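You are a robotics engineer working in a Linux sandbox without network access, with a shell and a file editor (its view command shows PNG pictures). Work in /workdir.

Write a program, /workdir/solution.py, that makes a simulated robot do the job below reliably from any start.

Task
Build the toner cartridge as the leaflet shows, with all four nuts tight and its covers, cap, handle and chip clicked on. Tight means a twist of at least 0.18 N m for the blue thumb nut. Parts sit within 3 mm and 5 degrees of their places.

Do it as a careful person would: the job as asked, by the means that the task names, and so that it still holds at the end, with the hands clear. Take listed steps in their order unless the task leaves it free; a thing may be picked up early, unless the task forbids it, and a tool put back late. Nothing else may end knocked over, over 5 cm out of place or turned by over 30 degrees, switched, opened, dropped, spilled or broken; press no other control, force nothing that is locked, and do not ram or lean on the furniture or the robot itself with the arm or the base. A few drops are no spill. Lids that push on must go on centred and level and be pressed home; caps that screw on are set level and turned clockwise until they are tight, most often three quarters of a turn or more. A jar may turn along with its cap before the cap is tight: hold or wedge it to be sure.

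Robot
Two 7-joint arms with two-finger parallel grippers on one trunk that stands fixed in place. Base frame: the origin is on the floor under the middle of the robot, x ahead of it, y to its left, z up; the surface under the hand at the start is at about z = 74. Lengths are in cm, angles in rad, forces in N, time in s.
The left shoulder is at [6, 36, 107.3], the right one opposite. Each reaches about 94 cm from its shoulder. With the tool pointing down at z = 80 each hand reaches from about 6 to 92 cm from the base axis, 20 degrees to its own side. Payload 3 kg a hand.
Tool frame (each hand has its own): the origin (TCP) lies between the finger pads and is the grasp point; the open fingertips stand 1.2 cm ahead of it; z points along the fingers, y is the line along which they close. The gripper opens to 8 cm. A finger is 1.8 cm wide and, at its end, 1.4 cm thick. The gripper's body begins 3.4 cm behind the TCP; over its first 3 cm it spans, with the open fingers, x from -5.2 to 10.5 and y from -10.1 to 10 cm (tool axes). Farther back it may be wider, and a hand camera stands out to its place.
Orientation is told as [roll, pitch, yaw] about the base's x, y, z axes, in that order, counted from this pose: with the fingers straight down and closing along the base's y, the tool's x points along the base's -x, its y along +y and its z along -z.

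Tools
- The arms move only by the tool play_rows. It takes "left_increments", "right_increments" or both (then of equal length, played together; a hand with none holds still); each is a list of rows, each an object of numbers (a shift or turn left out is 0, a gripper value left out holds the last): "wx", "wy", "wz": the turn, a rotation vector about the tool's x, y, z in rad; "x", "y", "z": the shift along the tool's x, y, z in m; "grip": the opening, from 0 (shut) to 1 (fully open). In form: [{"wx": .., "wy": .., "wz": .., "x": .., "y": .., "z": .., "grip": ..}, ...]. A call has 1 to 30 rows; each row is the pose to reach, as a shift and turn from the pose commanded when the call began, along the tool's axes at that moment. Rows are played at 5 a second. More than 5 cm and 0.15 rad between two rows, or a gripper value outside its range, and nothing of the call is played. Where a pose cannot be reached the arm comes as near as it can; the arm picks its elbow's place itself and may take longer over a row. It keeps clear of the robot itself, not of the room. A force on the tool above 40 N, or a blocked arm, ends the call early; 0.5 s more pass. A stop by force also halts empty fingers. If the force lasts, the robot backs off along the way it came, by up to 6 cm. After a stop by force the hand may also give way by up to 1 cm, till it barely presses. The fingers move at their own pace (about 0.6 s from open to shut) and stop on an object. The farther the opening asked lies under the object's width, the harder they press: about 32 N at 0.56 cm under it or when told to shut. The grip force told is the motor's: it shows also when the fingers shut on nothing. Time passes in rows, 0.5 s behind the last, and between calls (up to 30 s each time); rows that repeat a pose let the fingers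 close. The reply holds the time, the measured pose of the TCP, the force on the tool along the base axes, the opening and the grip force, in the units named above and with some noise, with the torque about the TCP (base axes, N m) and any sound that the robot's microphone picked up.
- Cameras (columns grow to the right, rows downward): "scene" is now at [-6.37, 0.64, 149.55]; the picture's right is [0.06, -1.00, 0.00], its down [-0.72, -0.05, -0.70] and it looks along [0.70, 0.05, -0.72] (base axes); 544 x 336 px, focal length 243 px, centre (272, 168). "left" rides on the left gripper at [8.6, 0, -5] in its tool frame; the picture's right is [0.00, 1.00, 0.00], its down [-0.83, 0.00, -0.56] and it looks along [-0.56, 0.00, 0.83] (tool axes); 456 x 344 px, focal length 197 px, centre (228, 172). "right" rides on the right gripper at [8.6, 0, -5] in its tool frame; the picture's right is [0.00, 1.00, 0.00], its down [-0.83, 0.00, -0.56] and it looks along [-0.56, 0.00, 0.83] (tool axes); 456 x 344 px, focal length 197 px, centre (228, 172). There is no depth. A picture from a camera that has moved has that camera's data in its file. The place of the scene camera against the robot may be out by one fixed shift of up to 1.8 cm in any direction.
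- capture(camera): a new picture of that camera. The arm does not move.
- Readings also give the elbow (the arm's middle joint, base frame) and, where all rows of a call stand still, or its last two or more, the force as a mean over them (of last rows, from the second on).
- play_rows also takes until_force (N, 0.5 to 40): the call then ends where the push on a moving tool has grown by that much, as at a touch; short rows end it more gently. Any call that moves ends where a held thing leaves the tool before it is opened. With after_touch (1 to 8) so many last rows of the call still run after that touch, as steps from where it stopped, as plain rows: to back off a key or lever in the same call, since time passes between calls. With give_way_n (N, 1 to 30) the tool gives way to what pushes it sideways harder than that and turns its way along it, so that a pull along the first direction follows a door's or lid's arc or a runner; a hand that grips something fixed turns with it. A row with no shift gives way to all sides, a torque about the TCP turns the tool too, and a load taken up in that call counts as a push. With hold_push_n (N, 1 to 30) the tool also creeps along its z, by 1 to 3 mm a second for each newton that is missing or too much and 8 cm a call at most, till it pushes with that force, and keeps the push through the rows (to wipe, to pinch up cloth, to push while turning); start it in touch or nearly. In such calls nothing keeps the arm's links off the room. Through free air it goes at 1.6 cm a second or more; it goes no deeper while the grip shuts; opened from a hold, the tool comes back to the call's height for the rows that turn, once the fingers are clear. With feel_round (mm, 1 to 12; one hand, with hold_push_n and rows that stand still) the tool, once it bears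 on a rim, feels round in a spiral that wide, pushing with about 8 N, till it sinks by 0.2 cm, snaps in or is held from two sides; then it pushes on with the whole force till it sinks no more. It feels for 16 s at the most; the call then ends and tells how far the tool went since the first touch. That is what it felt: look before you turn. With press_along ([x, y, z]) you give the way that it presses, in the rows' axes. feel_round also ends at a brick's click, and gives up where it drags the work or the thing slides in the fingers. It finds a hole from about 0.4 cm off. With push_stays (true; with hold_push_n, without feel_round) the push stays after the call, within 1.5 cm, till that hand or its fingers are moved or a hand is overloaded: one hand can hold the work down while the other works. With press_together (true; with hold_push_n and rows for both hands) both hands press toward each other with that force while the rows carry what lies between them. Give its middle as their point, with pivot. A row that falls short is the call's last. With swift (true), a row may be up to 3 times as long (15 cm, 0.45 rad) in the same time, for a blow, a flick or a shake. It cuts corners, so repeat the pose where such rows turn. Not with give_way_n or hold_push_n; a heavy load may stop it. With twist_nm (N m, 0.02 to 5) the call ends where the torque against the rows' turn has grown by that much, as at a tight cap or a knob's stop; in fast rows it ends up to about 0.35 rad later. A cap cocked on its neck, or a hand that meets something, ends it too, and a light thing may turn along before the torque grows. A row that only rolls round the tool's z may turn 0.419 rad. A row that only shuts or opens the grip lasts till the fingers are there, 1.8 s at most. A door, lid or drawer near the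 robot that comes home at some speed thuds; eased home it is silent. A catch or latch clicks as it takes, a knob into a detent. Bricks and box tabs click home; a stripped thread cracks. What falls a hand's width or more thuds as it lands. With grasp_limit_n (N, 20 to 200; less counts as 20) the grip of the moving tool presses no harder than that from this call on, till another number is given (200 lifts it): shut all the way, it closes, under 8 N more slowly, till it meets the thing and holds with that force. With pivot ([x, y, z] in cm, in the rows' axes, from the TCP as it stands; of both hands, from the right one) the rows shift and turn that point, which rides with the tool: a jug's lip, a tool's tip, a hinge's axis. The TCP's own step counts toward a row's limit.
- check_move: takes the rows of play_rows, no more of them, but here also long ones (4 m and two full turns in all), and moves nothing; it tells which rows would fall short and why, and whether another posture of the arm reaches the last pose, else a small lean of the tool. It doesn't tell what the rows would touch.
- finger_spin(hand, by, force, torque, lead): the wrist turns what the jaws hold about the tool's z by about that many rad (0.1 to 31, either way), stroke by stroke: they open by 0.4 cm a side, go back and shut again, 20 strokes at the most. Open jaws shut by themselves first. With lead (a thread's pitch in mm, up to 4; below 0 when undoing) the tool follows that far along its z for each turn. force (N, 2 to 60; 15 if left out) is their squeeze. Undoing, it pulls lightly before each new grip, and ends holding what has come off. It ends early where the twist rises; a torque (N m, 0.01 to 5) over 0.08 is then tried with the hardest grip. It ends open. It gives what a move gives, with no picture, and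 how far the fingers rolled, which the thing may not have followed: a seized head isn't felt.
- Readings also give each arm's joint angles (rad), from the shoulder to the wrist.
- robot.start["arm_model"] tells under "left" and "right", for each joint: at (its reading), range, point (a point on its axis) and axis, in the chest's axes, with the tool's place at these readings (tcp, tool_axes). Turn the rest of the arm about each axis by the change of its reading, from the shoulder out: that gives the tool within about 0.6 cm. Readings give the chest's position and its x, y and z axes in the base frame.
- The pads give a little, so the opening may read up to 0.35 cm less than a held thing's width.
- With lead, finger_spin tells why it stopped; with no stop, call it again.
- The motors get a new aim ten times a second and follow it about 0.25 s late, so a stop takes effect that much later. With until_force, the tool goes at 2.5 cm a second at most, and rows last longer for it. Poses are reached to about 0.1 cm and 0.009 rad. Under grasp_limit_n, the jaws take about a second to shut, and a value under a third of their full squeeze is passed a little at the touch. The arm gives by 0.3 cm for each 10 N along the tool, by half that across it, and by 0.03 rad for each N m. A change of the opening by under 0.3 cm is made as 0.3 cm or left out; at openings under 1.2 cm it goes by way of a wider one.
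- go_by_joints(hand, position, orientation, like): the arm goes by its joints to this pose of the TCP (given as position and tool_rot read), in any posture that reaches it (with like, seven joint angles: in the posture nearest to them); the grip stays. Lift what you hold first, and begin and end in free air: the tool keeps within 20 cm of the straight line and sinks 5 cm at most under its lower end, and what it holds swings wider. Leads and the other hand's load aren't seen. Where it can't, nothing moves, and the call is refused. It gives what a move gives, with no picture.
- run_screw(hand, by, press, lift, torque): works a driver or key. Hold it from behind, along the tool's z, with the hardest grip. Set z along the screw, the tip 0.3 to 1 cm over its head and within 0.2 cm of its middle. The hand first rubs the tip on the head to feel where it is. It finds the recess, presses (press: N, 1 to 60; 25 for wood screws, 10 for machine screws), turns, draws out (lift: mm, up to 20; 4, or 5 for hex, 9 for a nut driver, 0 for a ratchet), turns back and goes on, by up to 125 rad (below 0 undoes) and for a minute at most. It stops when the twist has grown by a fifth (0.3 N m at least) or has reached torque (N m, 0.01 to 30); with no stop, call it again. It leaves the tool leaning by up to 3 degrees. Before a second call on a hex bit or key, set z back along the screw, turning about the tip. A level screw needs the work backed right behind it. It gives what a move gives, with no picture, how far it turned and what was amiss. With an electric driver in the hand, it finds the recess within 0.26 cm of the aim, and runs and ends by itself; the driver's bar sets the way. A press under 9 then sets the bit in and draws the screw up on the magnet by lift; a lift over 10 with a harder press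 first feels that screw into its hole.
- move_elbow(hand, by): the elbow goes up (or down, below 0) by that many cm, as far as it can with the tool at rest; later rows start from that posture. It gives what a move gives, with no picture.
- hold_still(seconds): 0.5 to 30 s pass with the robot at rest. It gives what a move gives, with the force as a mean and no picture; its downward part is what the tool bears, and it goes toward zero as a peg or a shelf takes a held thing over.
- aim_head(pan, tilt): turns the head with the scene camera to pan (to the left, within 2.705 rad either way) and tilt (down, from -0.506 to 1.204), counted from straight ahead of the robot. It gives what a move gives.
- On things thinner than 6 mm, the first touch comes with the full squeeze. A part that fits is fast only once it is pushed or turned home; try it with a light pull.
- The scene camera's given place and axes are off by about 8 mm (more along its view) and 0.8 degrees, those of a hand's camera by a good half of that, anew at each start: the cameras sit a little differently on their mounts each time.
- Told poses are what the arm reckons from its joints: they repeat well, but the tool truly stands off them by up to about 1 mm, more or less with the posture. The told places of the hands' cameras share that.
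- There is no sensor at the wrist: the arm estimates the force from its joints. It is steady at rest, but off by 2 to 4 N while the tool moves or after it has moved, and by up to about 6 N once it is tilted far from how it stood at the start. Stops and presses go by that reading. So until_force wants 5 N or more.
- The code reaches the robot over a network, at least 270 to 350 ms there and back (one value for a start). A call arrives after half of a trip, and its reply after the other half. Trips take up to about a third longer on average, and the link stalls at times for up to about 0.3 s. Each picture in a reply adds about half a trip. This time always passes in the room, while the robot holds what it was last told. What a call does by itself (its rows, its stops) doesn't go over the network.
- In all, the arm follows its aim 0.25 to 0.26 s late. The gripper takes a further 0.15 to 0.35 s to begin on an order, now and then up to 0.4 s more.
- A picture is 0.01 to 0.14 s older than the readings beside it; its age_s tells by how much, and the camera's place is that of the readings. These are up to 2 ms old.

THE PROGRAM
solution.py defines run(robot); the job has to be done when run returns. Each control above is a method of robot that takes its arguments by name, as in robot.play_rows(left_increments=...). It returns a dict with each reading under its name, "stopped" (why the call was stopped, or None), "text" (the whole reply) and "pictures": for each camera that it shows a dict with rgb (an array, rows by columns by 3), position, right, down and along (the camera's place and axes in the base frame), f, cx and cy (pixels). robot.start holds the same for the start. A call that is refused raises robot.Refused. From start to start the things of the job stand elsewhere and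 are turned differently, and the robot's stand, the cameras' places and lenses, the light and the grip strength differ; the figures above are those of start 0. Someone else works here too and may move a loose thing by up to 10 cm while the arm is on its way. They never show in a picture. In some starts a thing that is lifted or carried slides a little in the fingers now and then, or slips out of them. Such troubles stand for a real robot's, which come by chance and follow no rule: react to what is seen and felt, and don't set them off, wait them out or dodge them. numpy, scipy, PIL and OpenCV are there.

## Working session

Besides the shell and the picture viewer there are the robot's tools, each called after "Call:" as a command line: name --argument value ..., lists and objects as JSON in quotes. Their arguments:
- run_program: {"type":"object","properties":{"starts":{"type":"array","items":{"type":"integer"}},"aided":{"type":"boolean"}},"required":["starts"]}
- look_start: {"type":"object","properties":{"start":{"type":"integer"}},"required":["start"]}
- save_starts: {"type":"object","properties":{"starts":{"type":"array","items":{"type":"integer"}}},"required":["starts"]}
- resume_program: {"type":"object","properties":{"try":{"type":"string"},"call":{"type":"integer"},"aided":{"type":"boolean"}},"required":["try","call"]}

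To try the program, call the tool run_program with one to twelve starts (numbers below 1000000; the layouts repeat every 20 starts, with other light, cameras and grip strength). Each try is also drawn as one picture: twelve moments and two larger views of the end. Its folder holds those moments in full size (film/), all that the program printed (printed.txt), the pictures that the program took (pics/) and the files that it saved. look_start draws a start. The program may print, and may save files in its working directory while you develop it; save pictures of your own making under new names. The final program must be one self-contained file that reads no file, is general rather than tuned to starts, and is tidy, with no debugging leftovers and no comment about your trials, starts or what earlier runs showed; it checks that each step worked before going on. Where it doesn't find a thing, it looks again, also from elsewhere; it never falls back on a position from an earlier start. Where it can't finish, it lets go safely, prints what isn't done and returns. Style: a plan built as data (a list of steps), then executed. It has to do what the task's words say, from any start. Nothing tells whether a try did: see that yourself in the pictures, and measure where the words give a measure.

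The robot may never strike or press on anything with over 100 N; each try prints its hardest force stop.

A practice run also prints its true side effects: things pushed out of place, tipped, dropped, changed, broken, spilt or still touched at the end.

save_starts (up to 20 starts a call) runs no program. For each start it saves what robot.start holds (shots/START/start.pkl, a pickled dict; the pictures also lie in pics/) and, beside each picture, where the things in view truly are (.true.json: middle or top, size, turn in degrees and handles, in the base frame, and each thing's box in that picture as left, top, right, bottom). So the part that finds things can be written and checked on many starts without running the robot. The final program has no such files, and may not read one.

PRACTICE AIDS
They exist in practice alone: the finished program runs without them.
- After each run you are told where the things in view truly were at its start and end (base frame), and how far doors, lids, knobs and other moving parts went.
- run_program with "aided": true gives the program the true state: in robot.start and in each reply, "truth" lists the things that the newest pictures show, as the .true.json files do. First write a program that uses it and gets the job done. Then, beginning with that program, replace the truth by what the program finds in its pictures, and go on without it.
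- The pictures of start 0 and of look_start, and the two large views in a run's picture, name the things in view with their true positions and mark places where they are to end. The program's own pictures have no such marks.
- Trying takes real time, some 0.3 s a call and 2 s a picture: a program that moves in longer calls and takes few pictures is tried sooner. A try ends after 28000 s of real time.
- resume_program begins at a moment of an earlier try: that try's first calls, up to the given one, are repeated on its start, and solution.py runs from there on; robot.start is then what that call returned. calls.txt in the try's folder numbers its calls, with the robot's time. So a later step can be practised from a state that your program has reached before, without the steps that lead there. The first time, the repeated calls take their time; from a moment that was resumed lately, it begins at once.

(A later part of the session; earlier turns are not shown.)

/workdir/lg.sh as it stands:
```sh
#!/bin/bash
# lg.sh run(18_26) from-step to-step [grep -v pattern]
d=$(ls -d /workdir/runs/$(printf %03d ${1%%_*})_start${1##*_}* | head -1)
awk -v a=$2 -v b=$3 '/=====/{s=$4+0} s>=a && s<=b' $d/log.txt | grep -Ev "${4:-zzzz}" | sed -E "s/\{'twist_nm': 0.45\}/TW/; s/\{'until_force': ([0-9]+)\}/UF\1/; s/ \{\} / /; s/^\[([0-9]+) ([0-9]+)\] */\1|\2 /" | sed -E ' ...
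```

```bash
cd /workdir; cat dbg.py; W=200 ./lg.sh 28_52 2 2 | head -150
```

```text
# ---- debugging tail (development only)
import pickle as _pk, time as _time, base64 as _b64, traceback as _tb
_STATE = None
_ONLY = None
_LIMIT = 1500
_NM=dict(housing='housing',auger='auger',supply='supply',developer='developer',charge='charge',drum='imaging',bar='bearing',lid='lid',metering='metering',guard='guard',nut='nut',cap='cap',chip='chip',handle='handle')
class _Spy:
    def __init__(s,r):
        s._r,s.start,s.Refused=r,dict(r.start),r.Refused;s.n=0;s.truth=r.start.get('truth') or [];s.clock=r.start.get('clock',0);s.events=[];s.joints=[];s.f=open('log.txt','w');s.depth=0;s.t0=_time.time()
    def log(s,*a):
        print(f'[{s.n} {s.clock:.0f}]'+' '*s.depth,*a,file=s.f,flush=True)
    def __getattr__(s,name):
        f=getattr(s._r,name)
        def g(**k):
            try: r=f(**k)
            except s.Refused as e: s.log('REFUSED',name,e);s.n+=1;raise
            s.n+=1;s.clock=r.get('clock',s.clock)
            if r.get('truth'): s.truth=r['truth']
            if name!='capture':
                h=k.get('hand') or ('left' if 'left_increments' in k else 'right');o={q:v for q,v in k.items() if 'incr' not in q}
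                F=np.array(r[h+'_ft_force']);odd=[q for q in r if 'out of reach' in q]
                s.joints.append((s.n,h,r[h+'_joint angles'],r[h+'_position'],r[h+'_tool_rot']))
                if odd: s.log('  q',r[h+'_joint angles'])
                if 'feel_round' in k or name=='finger_spin':
                    s.log('  TEXT',{q:v for q,v in r.items() if q not in('text','pictures','truth') and not q.startswith(('left_','right_','chest','head pan'))});print(r['text'],file=open(f'text{s.n}.txt','w'))
                if r['stopped'] or r.get('heard') or odd or o or np.abs(F).max()>7 or s.verbose:
                    s.log('  .',h[0],o,'at',_r(r[h+'_position']),'F',_r(F,1),'M',_r(r[h+'_moment']),'op',r[h+'_opening'],r[h+'_finger_force'],r['stopped'] or '',r.get('heard') or '',[(q,r[q]) for q in odd] or '')
            return r
        return g
    verbose=False
def _r(v,n=2): return np.round(np.asarray(v,float),n).tolist()
def _err(b):
    c=[np.array(q['centre']) for q in _R.truth if _NM.get(b.name,'#') in q['name']]
    m=apply(b.frame,KINDS[b.name].shape.middle) if b.name in KINDS else b.centre
    return _r(min((m-x for x in c),key=np.linalg.norm)) if c else ''
def _seats(): return [s.arguments[0] for s in PLAN if s.skill.__name__=='mount']
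def _snap(w):
    return dict(standing=[(b.name,b.frame) for b in w.standing.values()],loose=[(b.name,b.frame) for b in w.loose],
        clicked=[_seats().index(s) for s in w.clicked],mounted=[(_seats().index(s),h) for s,h in w.mounted.items()],
        arms=[dict(mount=a.mount,cast=a.cast,aim=a.aim,pressing=a.pressing,in_hand=a.in_hand,tool=a.tool,opening=a.opening,held=w.bodies.index(a.held) if a.held else None) for a in w.arms])
def _restore(w,d):
    mk=lambda n,f:Body(leaflet_shape() if n=='leaflet' else KINDS[n].shape,f,name=n)
    w.standing={n:mk(n,f) for n,f in d['standing']};w.loose=[mk(n,f) for n,f in d['loose']]
    w.mounted={_seats()[i]:h for i,h in d['mounted']}
    w.clicked={_seats()[i] for i in d.get('clicked',())}
    if w.mounted: w.assemble()
    for a,q in zip(w.arms,d['arms']):
        a.mount,a.cast,a.aim,a.pressing,a.in_hand=q['mount'],q['cast'],q['aim'],q['pressing'],q['in_hand']
        a.held=None if q['held'] is None else w.bodies[q['held']]
def _pics(ps): return [dict(call=p.call,name=p.name,camera=p.camera,cast=p.cast,hands=p.hinfo) for p in ps]
def _wrap(owner,name,after=None,before=None):
    f=owner[name] if isinstance(owner,dict) else getattr(owner,name)
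    def g(*a,**k):
        b=before(*a,**k) if before else None;_R.depth+=1;t=_time.process_time()
        try: x=f(*a,**k)
        except Trouble as e: _R.depth-=1;_R.log(name,'TROUBLE',e);raise
        _R.depth-=1
        m=after(x,b,*a,**k) if after else x
        if m is not None: _R.log(name,m,f'cpu{_time.process_time()-t:.1f}' if _time.process_time()-t>1.5 else '')
        return x
    if isinstance(owner,dict): owner[name]=g
    else: setattr(owner,name,g)
def _ev(kind,w,ps,b):
    e=dict(i=len(_R.events),kind=kind,n=_R.n,snap=_snap(w),pics=_pics(ps),body=w.bodies.index(b) if b in w.bodies else None,name=b.name,before=b.frame,truth=_R.truth);_R.events.append(e);return e
def _moved(x,e,b):
    e['after']=b.frame;d=twist(inverse(e['before'])@b.frame)
    return f"#{e['i']} {b.name} {x} {b.match:.2f}/{b.rating:.2f} d{_r(d[:3])}{_r(d[3:],3)} at{_r(b.centre)} slant{slant(b.frame):.2f} err{_err(b)}"
def _look(x,b,w,arm):
    x.call=_R.n;x.name=arm.name;x.hinfo=[(arm.opening,arm.tool),(w.partner(arm).opening,w.partner(arm).tool)]
def _mv(m): return m and f"{m.arm.name} seat={m.seated is not None} c{m.cost:.2f} w{m.grip.width} lean{[round(float(math.pi-slant(m.tool(i))),2) for i in range(len(m.frames))]} tool{_r(m.tool()[:3,3])} to{_r(m.frames[-1][:3,3])}"
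def _rel(w,arm,seat):
    p=arm.held
    return p and _r(twist(inverse(w.housing.frame@seat.frame)@p.frame)[:3])
def _patch():
    G=globals()
    _wrap(World,'look',_look)
    _wrap(World,'refind',lambda x,e,w,ps,b:_moved(x,e,b),lambda w,ps,b:_ev('refind',w,ps,b))
    _wrap(World,'check_hold',lambda x,e,w,p,a,**k:_moved('',e,a.held),lambda w,p,a,**k:_ev('hold',w,[p],a.held))
    def hl(x,e,w,ps,a,sl,doubt):
        k,b,gain=x;d=twist(inverse(k.frame)@b.frame);k.name=b.name=a.held.name
        if len(ps)>1: e=_ev('hold2',w,ps,a.held);e['after']=b.frame
        if len(ps)>1 or b.merit>k.merit+.08: return f"{'#%d'%e['i'] if e else ''} n{len(ps)} gain {gain:.2f} kept {k.merit:.2f}{_err(k)} best {b.merit:.2f}{_err(b)} d{_r(d[:3])}{_r(d[3:])}"
    _wrap(World,'holds',hl)
    _wrap(World,'track',lambda x,e,w,p,b:_moved(x,e,b),lambda w,p,b:_ev('track',w,[p],b))
    _wrap(World,'oversee',lambda *a:'')
    _wrap(World,'search',lambda x,e,w,b:f'{b.name} {b.merit:.2f} {_r(b.centre)} err{_err(b)}')
    _wrap(World,'travel');_wrap(Arm,'go')
    _wrap(G,'route',lambda x,b,*a:_mv(x) or 'None');_wrap(G,'stance',lambda x,b,*a,**k:_mv(x) or 'None')
    _wrap(G,'take',lambda x,b,w,p,m:f"op {m.arm.reading('opening')} f {m.arm.reading('finger_force')}")
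    _wrap(G,'put_on',lambda x,b,w,arm,seat,*a:f'{x} rel{_rel(w,arm,seat)}')
    def loud(*a,**k): _R.verbose=True
    def quiet(x,*a,**k): _R.verbose=False;return x
    for n in ('push',): _wrap(G,n,quiet,loud)
    for n in ('set_down','press_home','screw_down','height_on_stud','hold_down','ease_in'): _wrap(G,n,lambda x,*a,**k:str(x))
    _wrap(G,'examine',lambda x,b,w,arm,p,t:f'{x} '+str(min((_r(misfit(w,p,s)) for s in _seats() if s.name==p.name),default='')))
def run(robot):
    global _R
    _R=_Spy(robot);first,last=0,99
    _R.start.setdefault('arm_model',{h:{'point':[[6,y,0]]} for h,y in(('left',36),('right',-36))})
    _R.start.setdefault('pictures',{})
    for h in('left','right'): _R.start['pictures'].setdefault(h,dict(right=X,down=Y,along=Z,position=X))
    world=World(_R);_patch()
    if '_extra' in globals(): _extra(world)
    if _STATE and _R.clock>0:
        d=_pk.loads(_b64.b64decode(_STATE));_restore(world,d['snap']);first,last=d['first'],d['last'];_R.n=d['call'];_R.log('resumed')
        for t in d.get('skip',()): pass
    states={}
    def wrapped(i,step):
        def skill(w,*a):
            if _ONLY and i>1 and i not in _ONLY(w.housing.frame[0,3],w.housing.frame[1,3]): return
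            if _R.clock>_LIMIT: raise Over
            _R.log(f'===== {i} {step.title} (wall {_time.time()-_R.t0:.0f} cpu {_time.process_time():.0f})');states.setdefault(i,dict(call=_R.n,snap=_snap(w)));_pk.dump(states,open('states.pkl','wb'))
            try: step.skill(w,*a)
            except (Trouble,robot.Refused) as e: _R.log('STOP',e);raise
            finally: _pk.dump(_R.events,open('events.pkl','wb'));_pk.dump(_R.joints,open('joints.pkl','wb'))
            if i==0: _R.log('; '.join(f'{b.name} {b.merit:.2f} {_err(b)}' for b in w.bodies),'leaflet',_r(w.standing['leaflet'].frame[:3,3]))
        return step._replace(skill=skill)
    import builtins
    globals()['print']=lambda *a,**k: builtins.print(*a,**k) if k or not str(a[0]).startswith('Done') else None
    try: left=carry_out(world,[wrapped(i,s) for i,s in enumerate(PLAN)][first:last+1],2);print('END',_R.clock,[s.title for s in left[:2]])
    except Over: print('OVER TIME')
    except Exception: print(_tb.format_exc()[-900:]);_R.log(_tb.format_exc())
    states[99]=dict(call=_R.n,snap=_snap(world));_pk.dump(states,open('states.pkl','wb'))
    recover(world)
    for arm in world.arms:
        with contextlib.suppress(Trouble): world.park(arm)
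    _R.f.close()
23|68 ===== 2 lay in the auger (wall 142 cpu 30)
23|68 route left seat=True c1.65 w2.1 lean[0,.0] tool[56.13,46.15,77.19] to[66.96,6.1,78.04] 
27|74 refind #3 auger True 0.62/0.79 d[-2.05,.07,.17][0,.0,-.003] at[62.58,46.26,76.6] err[-.22,.06,0] 
27|74 examine True [40.41,.79,1.54] 
27|74 route left seat=True c1.69 w2.1 lean[0,.0] tool[58.18,46.15,77.37] to[66.96,6.1,78.04] 
29|79 . l UF8 at [58.16,46.13,77.34] F [-.8,.5,.2] M [0,-.02,-.13] op 3.54 0.1   
30|80 take op 2.01 f 30.9 
32|84 hold #4 auger  0.54/0.19 d[-.16,.01,-.01][0,-.003,-.001] at[66.9,6.19,81.03] slant0.01 err[0,.39,.03] 
32|84 track #5 housing True 0.90/0.45 d[0,-.06,.03][.002,.002,-.001] at[71.42,6.01,76.9] err[.02,.01,0] 
35|88 hold #6 auger  0.54/0.19 d[0,0,.0] at[66.88,6.06,78.51] err[-.02,.36,.01] 
35|88 track #7 housing True 0.90/0.29 d[-.02,0,-.03][-.001,.001,-.001] at[71.4,6.01,76.87] err[0,.01,-.03] 
38|93 . l UF7 at [67.01,10.29,78.83] F [.5,-.4,.9] M [.14,.05,0] op 2.01 31.1   
39|93 hold #8 auger  0.54/0.19 d[0,.0,0] at[67.0,6.02,78.04] slant0.01 err[0,.42,.04] 
39|93 put_on True rel[.02,.05,2.22] cpu1.7
45|101 refind #9 housing True 0.89/0.92 d[.02,.02,-.06][.002,-.001,.001] at[71.42,6.03,76.81] err[.02,.03,-.09] 
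45|101 refind #10 auger True 0.66/0.81 d[.47,.02,.94][.001,-.068,0] at[66.96,5.57,76.77] slant0.07 err[.06,-.13,-.13] 
45|101 examine True [.48,1.96,.07] 
45|101 stance left seat=False c1.16 w2.1 lean[.1] tool[66.89,-5.61,78.85] to[72.22,6.02,73.86] 
49|109 . l UF8 at [66.93,-5.63,78.91] F [-1.2,1.8,1.6] M [-.09,.02,-.12] op 3.5 0.0   
51|112 . l UF8 at [66.84,-5.34,78.91] F [-2.0,-1.4,3.0] M [-.19,-.02,-.11] op 1.97 31.1   
53|115 ease_in None 
57|119 refind #11 housing True 0.88/0.90 d[-.03,.31,0][-.002,0,-.007] at[71.39,6.35,76.81] err[.09,.05,-.09] 
57|119 refind #12 auger True 0.69/0.85 d[.06,-.02,.98][.001,-.073,-.008] at[66.94,5.99,76.73] slant0.07 err[.04,-.01,-.17] 
57|119 examine True [.41,1.98,.07] 
57|119 stance left seat=False c1.05 w2.1 lean[0] tool[66.8,-5.18,78.79] to[72.19,6.33,73.86] 
61|126 . l UF8 at [66.76,-5.19,78.84] F [-.8,.2,.5] M [-.05,-.01,-.2] op 3.54 0.1   
63|129 . l UF8 at [66.76,-4.79,78.82] F [-1.0,-1.9,2.7] M [-.1,-.07,-.18] op 1.97 31.4   
65|132 ease_in None 
69|136 refind #13 housing True 0.88/0.95 d[.01,.32,.02][.002,0,-.004] at[71.41,6.67,76.83] err[.01,.07,-.07] 
69|136 refind #14 auger True 0.64/0.65 d[.04,.03,.03][0,.002,-.005] at[66.97,6.36,75.79] err[.07,-.24,-.11] 
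69|136 examine True [.39,.03,0] 
69|136 route None cpu10.4
69|136 STOP the auger could not be brought to its place
89|178 ===== 2 lay in the auger (wall 319 cpu 50)
89|178 route None cpu9.5
93|193 refind #23 housing True 0.84/0.91 d[-.02,-.04,-.03][-.002,.003,0] at[71.41,6.68,76.79] err[.01,.08,-.11] 
93|193 refind #24 auger True 0.64/0.67 d[.03,0,-.03] at[66.97,6.32,75.76] err[.07,-.28,-.14] 
93|193 examine True [.43,.03,0] 
93|193 route None cpu9.7
93|193 STOP the auger could not be brought to its place
```

```bash
cd /workdir; W=200 ./lg.sh 28_61 2 5 | head -150
```

```text
24|72 ===== 2 lay in the auger (wall 145 cpu 31)
24|72 route left seat=True c1.66 w2.1 lean[0,.0] tool[75.56,35.59,77.28] to[70.01,-8.38,77.98] 
28|78 refind #3 auger True 0.66/0.75 d[-.11,0,.04][0,-.004,-.004] at[71.05,35.6,76.56] err[-.15,.1,-.04] 
28|78 examine True [43.99,.89,1.54] 
28|78 route left seat=True c1.65 w2.1 lean[0,.0] tool[75.45,35.56,77.38] to[70.01,-8.38,77.98] 
31|84 . l UF8 at [75.43,35.62,77.42] F [-1.6,1.0,1.0] M [-.21,-.3,.2] op 3.56 0.0   
32|86 take op 1.98 f 27.8 
33|88 . l at [74.7,29.45,83.39] F [-1.0,.5,.4] M [-.01,-.1,.18] op 0.0 22.3 STOP r5 the held thing left the tool  
33|88 go TROUBLE the auger slipped out of the fingers
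33|88 travel TROUBLE the auger slipped out of the fingers
33|88 put_on TROUBLE the auger slipped out of the fingers
33|88 route left seat=True c4.20 w2.1 lean[0,.0] tool[79.2,30.52,76.28] to[70.01,-8.38,77.98] 
37|92 refind #4 auger True 0.51/0.72 d[-.74,-7.16,1.76][-.004,0,2.906] at[69.51,35.57,77.25] err[-2.29,.07,.05] cpu2.0
37|92 examine True [43.95,1.5,1.53] cpu2.0
37|92 route left seat=True c1.63 w2.1 lean[0,.0] tool[73.91,35.57,78.02] to[70.01,-8.38,77.98] 
39|99 . l UF8 at [73.92,35.59,77.95] F [-1.6,.9,1.1] M [-.17,-.23,.18] op 3.48 0.0   
40|100 take op 2.0 f 28.5 
42|105 hold #5 auger  0.51/0.72 d[0,.0,0][0,.0,0] at[70.08,-8.37,80.79] slant0.01 err[-.02,-2.17,-.01] 
42|105 track #6 housing True 0.85/0.38 d[.01,0,.08][.001,.002,.003] at[74.48,-8.56,76.88] err[.08,.04,-.02] 
45|109 hold #7 auger  0.51/0.72 d[0,0,.0] at[70.03,-8.39,78.51] err[-.07,-2.29,.01] 
45|109 track #8 housing True 0.83/0.36 d[0,-.05,-.01][-.001,0,-.001] at[74.48,-8.6,76.87] err[.08,0,-.03] 
47|112 . l UF7 at [70.2,-4.03,78.86] F [-1.9,.6,1.9] M [-.14,-.06,.2] op 2.0 28.0   
48|112 hold #9 auger  0.51/0.72 d[0,.0,0] at[70.03,-8.44,78.09] slant0.01 err[-.07,-2.24,-.01] 
48|112 put_on True rel[.01,0,2.26] cpu1.7
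54|121 refind #10 housing True 0.87/1.00 d[.12,.01,-.01][-.001,-.001,-.002] at[74.6,-8.6,76.86] err[0,0,-.04] 
54|121 refind #11 auger True 0.61/0.74 d[-1.2,.1,.82][.278,-.007,3.128] at[70.18,-7.24,76.65] slant0.18 err[.08,-1.04,-.55] cpu1.6
54|121 examine True [1.18,3.28,.18] cpu2.3
54|121 route left seat=True c4.27 w2.1 lean[.02,.2] tool[70.52,1.44,79.14] to[70.15,-8.42,78.05] cpu2.3
57|131 . l UF8 at [70.49,1.38,79.12] F [-1.2,.5,.6] M [-.18,-.19,.12] op 3.52 0.1   
58|132 take op 2.0 f 28.0 
60|135 hold #12 auger  0.61/0.74 d[0,.0,0] at[70.06,-8.39,81.01] err[-.04,-1.09,-.39] 
60|135 track #13 housing True 0.78/0.53 d[0,-.05,.03][0,.001,0] at[74.6,-8.65,76.89] err[0,-.05,-.01] 
63|139 hold #14 auger  0.61/0.74 d[0,.0,0] at[70.16,-8.51,78.67] err[-.04,-1.01,-.23] 
63|139 track #15 housing True 0.84/0.56 d[0,.01,.01][-.001,0,-.001] at[74.6,-8.63,76.9] err[0,-.03,0] 
66|144 . l UF7 at [70.53,.47,79.38] F [0,.8,.7] M [-.07,-.11,.17] op 1.98 27.8 STOP r2 force  
67|144 holds  n1 gain 0.50 kept 0.48[-.04,-.85,.21] best 1.19[0,-.2,.08] d[-.65,.02,-.12][0,.01,0] 
69|148 holds #17 n2 gain 0.10 kept 0.71[-.05,-1.36,.15] best 1.21[.02,-.09,.06] d[-1.28,.02,-.09][0,.02,.01] 
70|153 hold #16 auger  0.45/0.26 d[.31,0,-.04][0,.001,0] at[70.15,-8.76,78.45] err[-.05,-1.36,.15] cpu1.5
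73|158 refind #18 housing True 0.82/0.51 d[.08,-.1,.05][-.001,-.002,.004] at[74.67,-8.73,76.95] err[.07,-.13,.05] 
73|158 oversee  
73|158 put_on False rel[-4.74,3.72,14.17] cpu3.9
75|164 holds  n1 gain 0.15 kept 0.54[-.05,-1.47,.16] best 1.04[-.03,-.21,.2] d[-1.27,-.02,.02][0,0,.01] 
77|168 holds #20 n2 gain 0.12 kept 0.67[-.06,-1.67,.21] best 1.03[-.07,-.21,.19] d[-1.45,-.06,-.02][0,.01,0] 
78|173 hold #19 auger  0.45/0.59 d[-1.16,-.05,-.02][0,.01,.004] at[70.23,-7.31,81.19] slant0.01 err[-.07,-.21,.19] 
80|174 hold #21 auger  0.50/0.53 d[-.01,0,-.02][0,.001,0] at[70.2,-8.56,81.08] err[0,-.16,.18] 
80|174 track #22 housing True 0.80/0.57 d[-.08,.09,-.07][.002,.002,-.002] at[74.6,-8.64,76.88] err[0,-.04,-.02] 
82|177 hold #23 auger  0.52/0.49 d[.1,0,.03][0,-.007,.001] at[70.12,-8.55,78.56] slant0.01 err[-.08,-.25,.26] 
82|177 track #24 housing True 0.85/0.53 d[-.02,.02,0][-.001,0,-.003] at[74.58,-8.62,76.89] err[-.02,-.02,-.01] 
85|181 . l UF7 at [70.51,-.31,78.97] F [-2.9,-.2,1.3] M [-.18,-.14,.05] op 1.98 27.6   
86|181 holds  n1 gain 0.26 kept 1.02[-.09,-.24,.21] best 1.37[-.1,-.13,.12] d[-.1,-.01,-.09][0,.02,0] 
88|185 holds #26 n2 gain 0.21 kept 0.96[-.1,-.24,.23] best 1.27[-.11,-.12,.12] d[-.11,-.02,-.12][0,.02,0] 
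89|190 hold #25 auger  0.54/0.73 d[-.22,-.02,-.12][0,.024,-.004] at[70.09,-8.22,77.92] slant0.03 err[-.11,-.12,.12] 
89|190 put_on True rel[-.21,-.05,2.07] cpu3.9
95|198 refind #27 housing True 0.87/1.01 d[.01,.05,.01][0,-.001,.003] at[74.59,-8.57,76.89] err[-.01,.03,-.01] 
95|198 refind #28 auger True 0.66/0.75 d[-.26,-.01,1.08][-.001,.072,.003] at[70.13,-8.17,76.92] slant0.07 err[-.07,-.07,.02] 
95|198 examine True [.22,2.08,.07] 
95|198 stance left seat=False c0.99 w2.1 lean[0] tool[70.57,2.99,78.86] to[75.39,-8.6,73.94] 
97|203 . l UF8 at [70.59,2.98,78.84] F [-1.6,.4,1.0] M [-.04,-.12,.19] op 3.54 0.0   
99|206 . l UF8 at [70.61,2.57,78.81] F [-1.1,2.0,1.2] M [-.18,-.03,.06] op 1.98 28.0   
101|209 ease_in None 
105|214 refind #29 housing True 0.89/1.00 d[.01,.01,0][0,0,.001] at[74.61,-8.56,76.89] err[.01,.04,-.01] 
105|214 refind #30 auger True 0.65/0.76 d[.07,.05,-.03][0,-.003,.002] at[70.19,-8.47,75.82] err[.09,-.07,-.08] 
105|214 examine True [.08,.06,0] 
105|214 ===== 3 lay in the supply roller (wall 391 cpu 51)
105|214 route left seat=True c2.20 w1.6 lean[.1,.1] tool[66.68,30.45,77.39] to[74.97,-8.57,78.07] 
109|222 refind #31 supply True 0.87/1.18 d[.03,-.03,.02][0,-.001,-.001] at[71.1,30.37,76.55] err[0,.07,-.05] 
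109|222 examine True [39.13,.69,1.54] 
109|222 route left seat=True c2.21 w1.6 lean[.1,.1] tool[66.7,30.42,77.45] to[74.97,-8.57,78.07] 
112|228 . l UF8 at [66.72,30.45,77.41] F [-1.1,1.2,.5] M [-.33,-.12,.19] op 2.96 0.1   
113|229 take op 1.52 f 27.9 
115|234 hold #32 supply  0.83/0.70 d[.01,.01,-.05][0,.002,.004] at[74.83,-8.63,81.05] slant0.01 err[.03,-.03,-.05] 
115|234 track #33 housing True 0.85/0.34 d[-.04,-.09,0][.001,0,-.001] at[74.56,-8.65,76.89] err[-.04,-.05,-.01] 
118|238 hold #34 supply  0.87/0.70 d[0,.01,0][0,0,.001] at[74.97,-8.65,78.61] err[.07,.05,.01] 
118|238 track #35 housing True 0.83/0.34 d[.01,.03,.01][0,.001,-.001] at[74.58,-8.62,76.9] err[-.02,-.02,0] 
120|241 . l UF7 at [75.14,-4.21,78.88] F [-1.0,1.6,.6] M [-.2,-.23,.09] op 1.52 28.1   
121|241 hold #36 supply  0.87/0.67 d[0,.001,0] at[74.96,-8.62,78.08] slant0.01 err[.06,.08,-.02] 
121|241 put_on True rel[-.01,.03,2.16] 
127|249 refind #37 housing True 0.81/0.92 d[-.03,-.02,-.01][0,0,.003] at[74.54,-8.63,76.89] err[.04,-.03,-.01] 
127|249 refind #38 supply True 0.85/0.79 d[.04,-.03,.02][0,-.003,.006] at[74.89,-8.67,75.93] err[-.01,.03,-.07] 
127|249 examine True [.02,.07,0] 
127|249 ===== 4 lay in the developer roller (wall 447 cpu 54)
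127|249 route left seat=True c1.90 w2.0 lean[0,.2] tool[75.4,25.22,77.39] to[76.8,-8.71,78.06] 
131|257 refind #39 developer True 0.70/0.87 d[.01,-.01,-.12][0,0,.004] at[71.01,25.26,76.51] err[.01,.16,-.09] 
131|257 examine True [34.46,.31,1.54] 
131|257 route left seat=True c1.88 w2.0 lean[0,.2] tool[75.41,25.23,77.37] to[76.8,-8.71,78.06] 
134|263 . l UF8 at [75.4,25.22,77.35] F [-.9,.8,.4] M [-.09,-.13,.09] op 3.36 0.1   
135|265 take op 1.92 f 28.4 
137|269 hold #40 developer  0.75/0.23 d[.01,0,-.02][0,-.002,0] at[76.77,-8.74,80.99] slant0.20 err[.07,-.04,.09] 
137|269 track #41 housing True 0.77/0.37 d[.02,.01,.06][0,-.001,0] at[74.56,-8.62,76.95] err[.06,-.02,.05] 
139|272 hold #42 developer  0.77/0.21 d[0,0,.04][0,.001,0] at[76.78,-8.68,78.62] slant0.20 err[-.02,.02,.02] 
139|272 track #43 housing True 0.76/0.40 d[-.01,-.01,-.02][0,0,.0] at[74.55,-8.63,76.93] err[.05,-.03,.03] 
140|274 . l UF7 at [76.8,-4.32,78.84] F [-.5,.8,.4] M [-.12,.05,.07] op 1.92 27.5   
141|274 holds  n1 gain 0.21 kept 0.99[.01,-.04,.04] best 1.28[.02,-.02,-.02] d[-.02,0,-.07][0,-.02,0] 
141|274 hold #44 developer  0.73/0.55 d[-.02,0,-.08][0,-.015,.001] at[76.82,-8.72,77.98] slant0.20 err[.02,-.02,-.02] 
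141|274 put_on True rel[.01,.03,1.64] 
147|282 refind #45 housing True 0.76/0.87 d[.02,.08,.07][.003,-.001,.001] at[74.57,-8.57,77.0] err[.07,.03,.1] 
147|282 refind #46 developer True 0.75/0.52 d[-.75,-.25,.41][0,.001,-.004] at[76.57,-7.95,76.75] err[-.13,.75,.35] 
147|282 examine True [.73,.34,.01] cpu1.6
147|282 route None cpu3.4
147|282 STOP the developer could not be brought to its place
147|282 ===== 5 lay in the charge roller (wall 502 cpu 61)
147|282 route right seat=True c2.16 w1.3 lean[.1,.14] tool[66.52,14.59,77.46] to[81.12,-8.8,78.18] 
152|297 refind #47 charge True 0.76/0.85 d[.01,-.06,.05][0,.001,.001] at[70.93,14.49,76.66] err[.03,-.11,.06] 
152|297 examine True [25.41,.24,1.54] 
152|297 route right seat=True c1.87 w1.3 lean[.1,.14] tool[66.53,14.53,77.46] to[81.12,-8.8,78.18] 
156|305 . r UF8 at [66.53,14.53,77.49] F [-.6,-.8,.8] M [.16,-.09,.03] op 2.76 0.1   
157|306 take op 1.24 f 27.9 
159|311 hold #48 charge  0.84/0.55 d[-.02,-.01,.04][0,0,-.003] at[81.19,-8.8,81.25] slant0.11 err[-.01,0,-.05] 
159|311 track #49 housing True 0.76/0.26 d[-.02,-.06,-.06][-.003,-.001,-.003] at[74.54,-8.61,76.94] err[.04,-.01,.04] 
162|314 hold #50 charge  0.84/0.61 d[-.02,-.01,.04][0,.002,0] at[81.18,-8.88,78.66] slant0.10 err[.08,.02,.06] 
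162|314 track #51 housing True 0.77/0.27 d[0,0,.02][.001,.002,-.001] at[74.54,-8.61,76.96] err[.04,-.01,.06] 
165|319 . r UF7 at [80.83,-13.26,78.89] F [1.0,0,-.9] M [.03,-.05,.02] op 1.22 27.6   
166|319 hold #52 charge  0.84/0.53 d[0,0,.01][0,0,.001] at[81.08,-8.88,78.11] slant0.10 err[-.02,.02,.11] 
166|319 put_on True rel[.02,-.02,1.34] 
172|327 refind #53 housing True 0.79/0.71 d[0,.04,-.03][0,-.001,.002] at[74.55,-8.57,76.93] err[.05,.03,.03] 
172|327 refind #54 charge True 0.84/0.86 d[-.04,.04,.03][0,-.001,.003] at[81.13,-8.83,76.8] err[.03,.07,0] 
172|327 examine True [.04,.06,0] 
172|327 ===== 4 lay in the developer roller (wall 573 cpu 64)
172|327 route None cpu3.8
176|336 refind #55 housing True 0.78/0.81 d[-.03,-.02,-.02][.001,0,-.002] at[74.52,-8.59,76.9] err[.02,.01,0] 
176|336 refind #56 developer True 0.75/0.40 d[1.19,.02,-.05][0,.0,.002] at[76.54,-9.14,76.7] err[-.16,-.44,.3] 
176|336 examine True [.52,.38,0] cpu1.8
176|336 route None cpu3.9
176|336 STOP the developer could not be brought to its place
```

```bash
cd /workdir; cat ev.py v/cr.py; export OMP_NUM_THREADS=1; python3 ev.py 2 2 28_52 3 4 14 
```

```text
# replay of logged events
from dev import *
import dev, json
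from PIL import Image
class FR:
    def __init__(s): s.start=load('shots/0/start.pkl')
exec(open('/workdir/dbg.py').read().split('def _pics')[0].split('def _r(')[1].join(['def _r(','']))
_NM=dict(housing='housing',auger='auger',supply='supply',developer='developer',charge='charge',drum='imaging',bar='bearing',lid='lid',metering='metering',guard='guard',nut='nut',cap='cap',chip='chip',handle='handle')
def terr(e,b):
    c=[np.array(q['centre']) for q in e['truth'] if _NM.get(b.name,'#') in q['name']]
    return min((b.centre-x for x in c),key=np.linalg.norm).round(2) if c else None
def rd(run): return run if os.path.isdir(run) else sorted(glob.glob(f"/workdir/runs/{int(run.split('_')[0]):03d}_start{run.split('_')[1]}*"))[0]
@functools.lru_cache(None)
def events(run): return load(rd(run)+'/events.pkl')
@functools.lru_cache(None)
def picmap(run):
    c=[int(l.split()[0]) for l in open(rd(run)+'/calls.txt') if 'capture' in l]
    f=sorted((x[:-4] for x in glob.glob(rd(run)+'/pics/*.png')),key=lambda x:int(os.path.basename(x).split('_')[0]))
    return dict(zip(c[::-1],f[::-1]))
def picture(run,q):
    f=picmap(run)[q['call']];d=json.load(open(f+'.json'));d['rgb']=np.array(Image.open(f+'.png').convert('RGB'))
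    p=Picture(d,q['camera'],q['cast'],[(hand_shape(q['hands'][0][0],False),q['hands'][0][1]),(hand_shape(q['hands'][1][0]),q['hands'][1][1])]);p.name=q['name'];p.tool=q['hands'][0][1];return p
def event(run,i):
    e=events(run)[i];w=World(FR());_restore(w,e['snap'])
    for a,q in zip(w.arms,e['snap']['arms']):
        a.news[a.name+'_position']=q['tool'][:3,3];a.news[a.name+'_tool_rot']=Rotation.from_matrix(q['tool'][:3,:3]@np.diag([-1.,1,-1])).as_euler('xyz');a.news[a.name+'_opening']=q['opening']
    b=w.bodies[e['body']] if e['body'] is not None else Body(KINDS[e['name']].shape,e['before'],name=e['name'])
    return e,w,[picture(run,q) for q in e['pics']],b
def show(items,s=1.5,cols=2,crop=None,out='v/e.png',pad=25):
    ims=[]
    for run,i in items:
        e,w,ps,b=event(run,i);b.frame=e.get('after',b.frame)
        ims+=[overlay(p,[b],w.others(b),s=s,crop=crop,pad=pad) for p in ps]
    tile(ims,out,cols)
if __name__=='__main__':
    a=sys.argv[1:];s=float(a[0]);items=[];run=None
    for x in a[2:]:
        if '_' in x: run=x
        else: items.append((run,int(x)))
    show(items,abs(s),int(a[1]),'auto' if s<0 else None)
# raw crops of events: python3 v/cr.py cols half RUN ev...
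import sys;sys.path.insert(0,'/workdir')
from ev import *
a=sys.argv[1:];cols=int(a[0]);half=float(a[1]);ims=[];S=int(os.environ.get('S',240))
for x in a[2:]:
    if '_' in x: run=x;continue
    e,w,ps,b=event(run,int(x));b.frame=e.get('after',b.frame)
    for p in ps:
        c=p.project(b.centre[None])[0];r=half*p.focal/np.linalg.norm(b.centre-p.eye);s=S/2/r
        M=np.array([[s,0,S/2-s*c[0]+(s-1)/2],[0,s,S/2-s*c[1]+(s-1)/2]])
        im=cv2.warpAffine((255*(p.rgb/255)**.8).astype(np.uint8)[:,:,::-1],M,(S,S),flags=cv2.INTER_CUBIC)
        if not os.environ.get('RAW'):
            pts,px,n=p.edges_of(b.shape,b.frame,w.others(b))
            for q in px: cv2.circle(im,tuple(((q-c)*s+S/2).round().astype(int).tolist()),1,(0,0,255),-1)
        im=np.ascontiguousarray(im[::-1,::-1]);cv2.putText(im,f'{x}',(3,14),0,.5,(0,0,0),2);cv2.putText(im,f'{x}',(3,14),0,.5,(255,255,255),1);ims.append(im)
tile(ims,'v/e.png',cols)
```

View /workdir/v/e.png

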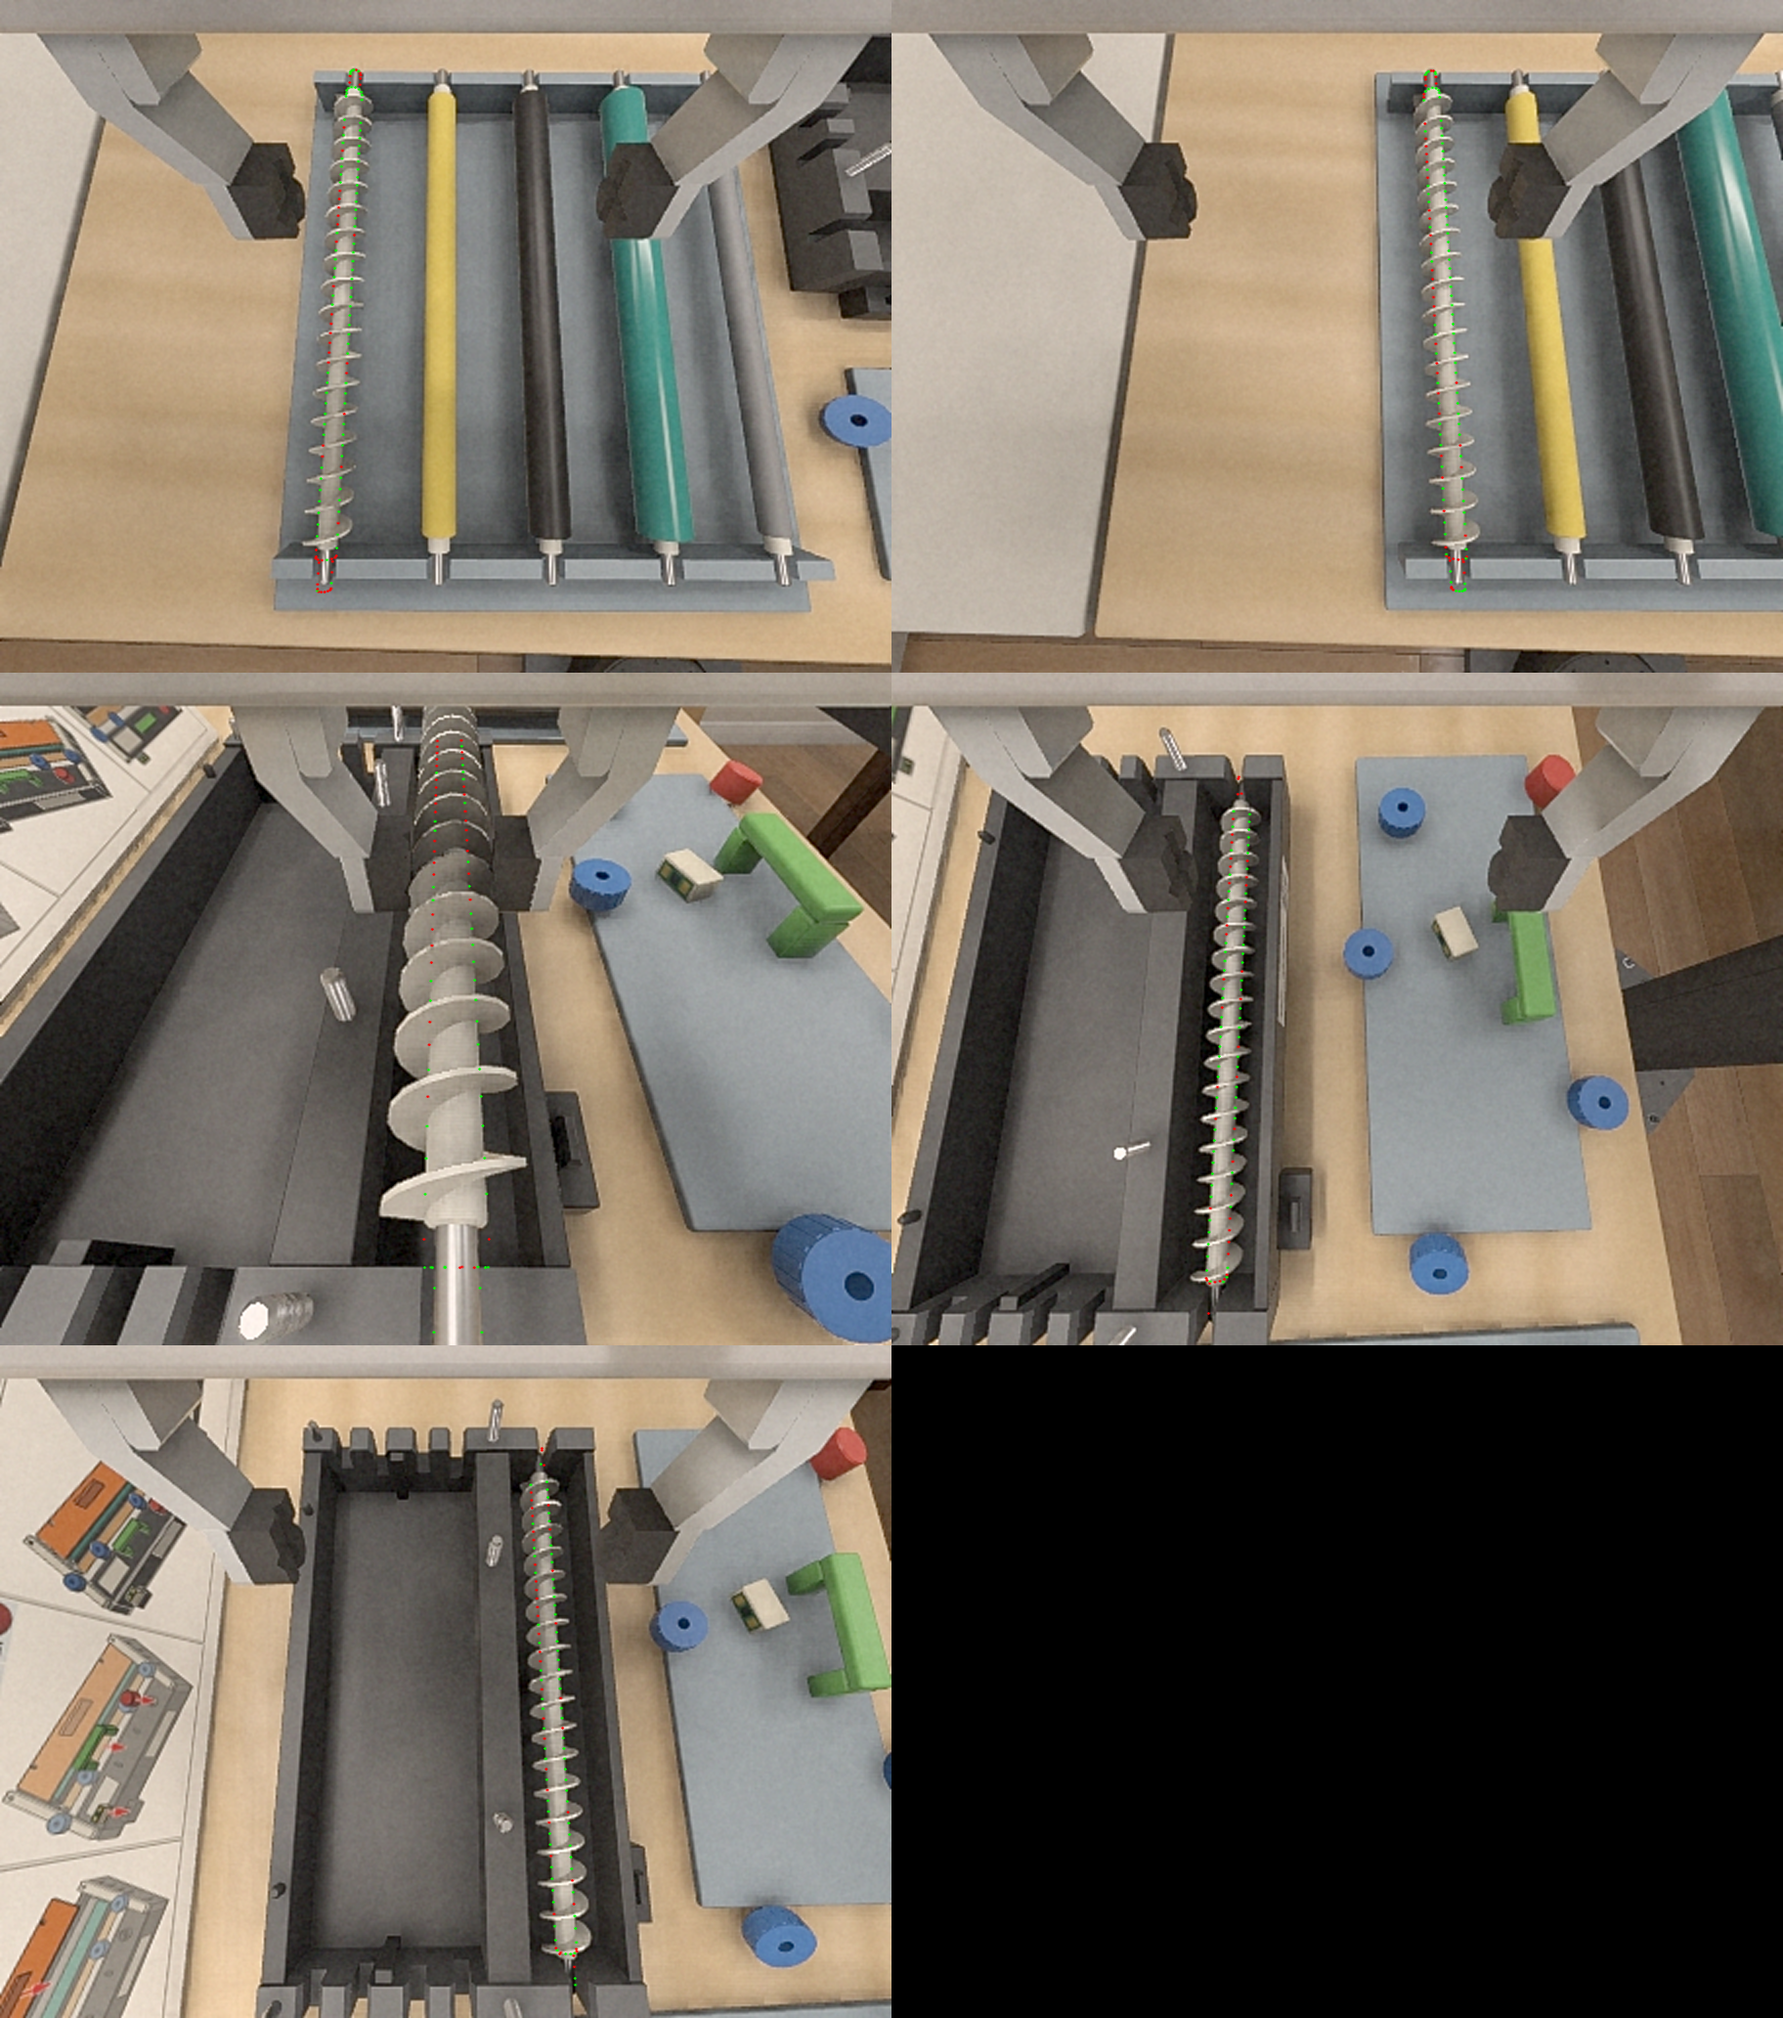

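```bash
cd /workdir; W=190 ./lg.sh 28_58 20 20 | head -120
```

```text
465|831 ===== 20 click on the chip (wall 2055 cpu 108)
465|831 route right seat=False c4.16 w2.58 lean[.26,.91] tool[48.85,15.92,76.18] to[56.13,17.05,74.85] 
469|844 refind #151 chip True 0.66/1.05 d[-.01,.47,1.18][2.448,-.973,.28] at[48.67,16.34,75.12] slant1.04 err 
469|844 examine True [15.11,2.04,1.1] 
469|844 route None 
469|844 STOP the chip could not be brought to its place
539|961 ===== 20 click on the chip (wall 2303 cpu 122)
539|961 route None 
543|967 refind #168 chip True 0.73/0.96 d[-.2,-.17,1.2][1.05,2.656,.728] at[48.79,16.17,75.13] slant1.57 err 
543|967 examine True [14.97,1.04,1.87] 
543|967 route left seat=False c4.08 w2.58 lean[.79,.39] tool[48.96,15.78,76.12] to[56.12,19.3,74.85] 
545|975 . l UF8 at [49.0,15.81,76.12] F [-1.3,.4,1.2] M [.25,-.13,-.14] op 3.99 0.0   
546|976 take op 2.55 f 33.1 
548|981 holds  n1 gain 0.36 kept 0.78 best 1.28 d[-.05,-.21,.16][-.27,0,-.01] 
549|986 q [.97,.169,-.157,2.44,.478,.12,-.489]
549|986 . r at [46.61,2.41,92.53] F [-.1,-.3,1.0] M [.17,.16,.03] op 8.01 0.0   [('right hand out of reach,approached as far as the arm can','row 14 (row 14: the arm would meet the other arm
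549|986 go TROUBLE the right arm did not get there (fell short)
549|986 travel TROUBLE the right arm did not get there (fell short)
550|986 holds #170 n2 gain 0.30 kept 0.79 best 1.27 d[-.07,.07,.08][-.27,0,.0] 
551|990 hold #169 chip  0.87/0.39 d[-.07,.09,.1][-.268,0,.0] at[56.15,19.26,77.71] slant0.13 err 
553|994 . l UF7 at [56.12,19.34,76.44] F [-1.3,1.7,1.9] M [.08,-.13,.01] op 2.55 33.2 STOP r5 force  
555|997 set_down None 
555|997 route left seat=True c1.17 w2.58 lean[0,.0] tool[56.06,19.3,76.54] to[63.43,19.3,75.73] 
559|1001 refind #171 chip True 0.67/1.09 d[.07,-.02,.31][1.571,-.002,-.002] at[57.22,19.36,75.11] slant1.57 err 
559|1001 examine True [6.21,1.06,1.57] 
559|1001 route left seat=False c1.23 w2.58 lean[0,.0] tool[57.22,19.36,76.11] to[60.47,34.93,75.2] 
561|1006 . l UF8 at [57.19,19.35,76.15] F [-1.1,2.2,1.6] M [-.02,-.01,.19] op 3.99 0.1   
562|1008 take op 2.55 f 33.0 
565|1014 hold #172 chip  0.71/0.71 d[0,-.08,.04][.003,0,.0] at[59.77,34.61,77.3] slant1.57 err 
567|1018 . l UF7 at [59.89,34.75,76.14] F [-.8,.4,1.9] M [.13,-.05,-.1] op 2.55 32.8   
569|1021 set_down None 
569|1021 route left seat=False c4.10 w2.58 lean[.26,.91] tool[59.57,34.65,76.13] to[69.65,39.75,74.85] 
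574|1030 refind #173 chip True 0.67/0.88 d[.02,.05,0][0,.002,0] at[59.82,34.75,75.11] slant1.57 err 
574|1030 examine True [15.87,1.06,1.59] cpu1.5
574|1030 route left seat=False c4.13 w2.58 lean[.26,.91] tool[59.57,34.67,76.07] to[60.05,45.0,74.85] 
576|1036 . l UF8 at [59.63,34.72,76.05] F [-1.8,1.3,.2] M [.03,-.28,-.02] op 3.99 0.1   
577|1038 take op 2.55 f 33.4 
579|1041 hold #174 chip  0.77/0.71 d[0,-.06,-.03][.001,0,0] at[59.97,44.86,77.58] slant0.40 err 
581|1045 . l UF7 at [60.38,45.21,76.11] F [-2.0,-.4,.3] M [.21,-.18,.02] op 2.55 33.4   
583|1048 set_down None 
583|1048 route left seat=True c1.29 w2.58 lean[0,.0] tool[59.41,44.64,76.39] to[63.43,19.3,75.73] 
587|1052 refind #175 chip True 0.69/0.76 d[.03,-.44,-.09][0,.0,.027] at[60.11,45.09,75.31] err 
587|1052 examine True [26.01,.86,.56] 
587|1052 route left seat=True c1.35 w2.58 lean[0,.0] tool[59.77,44.88,76.31] to[63.43,19.3,75.73] 
590|1058 . l UF8 at [59.77,44.91,76.38] F [-1.4,.6,2.2] M [.27,-.15,.15] op 3.99 0.0   
591|1060 take op 2.52 f 33.5 
593|1063 holds  n1 gain 0.27 kept 1.23 best 1.56 d[-.01,.07,-.01][.13,0,0] 
593|1063 hold #176 chip  0.77/0.78 d[0,.05,-.01][.126,.001,-.005] at[63.39,19.29,79.93] slant0.12 err 
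595|1066 hold #177 chip  0.77/0.73 d[0,-.01,.01][-.001,0,0] at[63.38,19.29,79.85] slant0.01 err 
595|1066 track #178 housing True 0.63/0.29 d[.04,-.04,.06][-.001,.002,.003] at[71.4,9.7,77.36] err[-.01,0,.03] 
597|1069 hold #179 chip  0.76/0.56 d[0,.02,-.01][.001,0,0] at[63.47,19.27,77.39] err 
597|1069 track #180 housing True 0.61/0.05 d[-.04,-.02,0][.001,.002,-.001] at[71.37,9.69,77.36] err[-.04,-.01,.04] 
600|1074 . l UF7 at [62.85,19.21,77.78] F [-3.3,2.2,6.0] M [.12,-.07,.07] op 2.52 33.3   
600|1074 put_on True rel[.01,-.02,.5] cpu1.9
601|1075 . l at [62.86,19.21,77.7] F [-4.6,2.4,9.9] M [.15,-.07,.06] op 2.52 32.9   
602|1076 . l at [62.87,19.21,77.58] F [-5.1,2.6,11.6] M [.19,-.1,.11] op 2.52 33.1   
603|1077 . l at [62.86,19.21,77.49] F [-7.4,3.1,16.3] M [.21,-.09,.1] op 2.52 32.9   
604|1078 . l at [62.86,19.21,77.45] F [-8.7,3.4,18.9] M [.21,-.13,.11] op 2.52 33.2   
605|1080 . l at [62.89,19.19,77.24] F [-6.9,3.5,19.3] M [.2,-.12,.1] op 2.52 32.5  snap 
606|1081 . l at [62.89,19.19,77.23] F [-8.9,4.1,23.9] M [.21,-.12,.1] op 2.52 32.9   
607|1082 . l at [62.85,19.18,77.26] F [-1.8,.9,1.4] M [.2,-.22,.07] op 2.52 32.7   
607|1082 push True 
613|1090 refind #181 housing True 0.60/0.92 d[.01,.01,-.03][0,-.003,-.002] at[71.37,9.7,77.32] err[-.04,0,0] 
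613|1090 refind #182 chip True 0.67/0.87 d[.01,-.08,.15][0,-.001,0] at[63.36,19.22,76.41] err 
613|1090 examine True [.11,.21,0] cpu1.8
```

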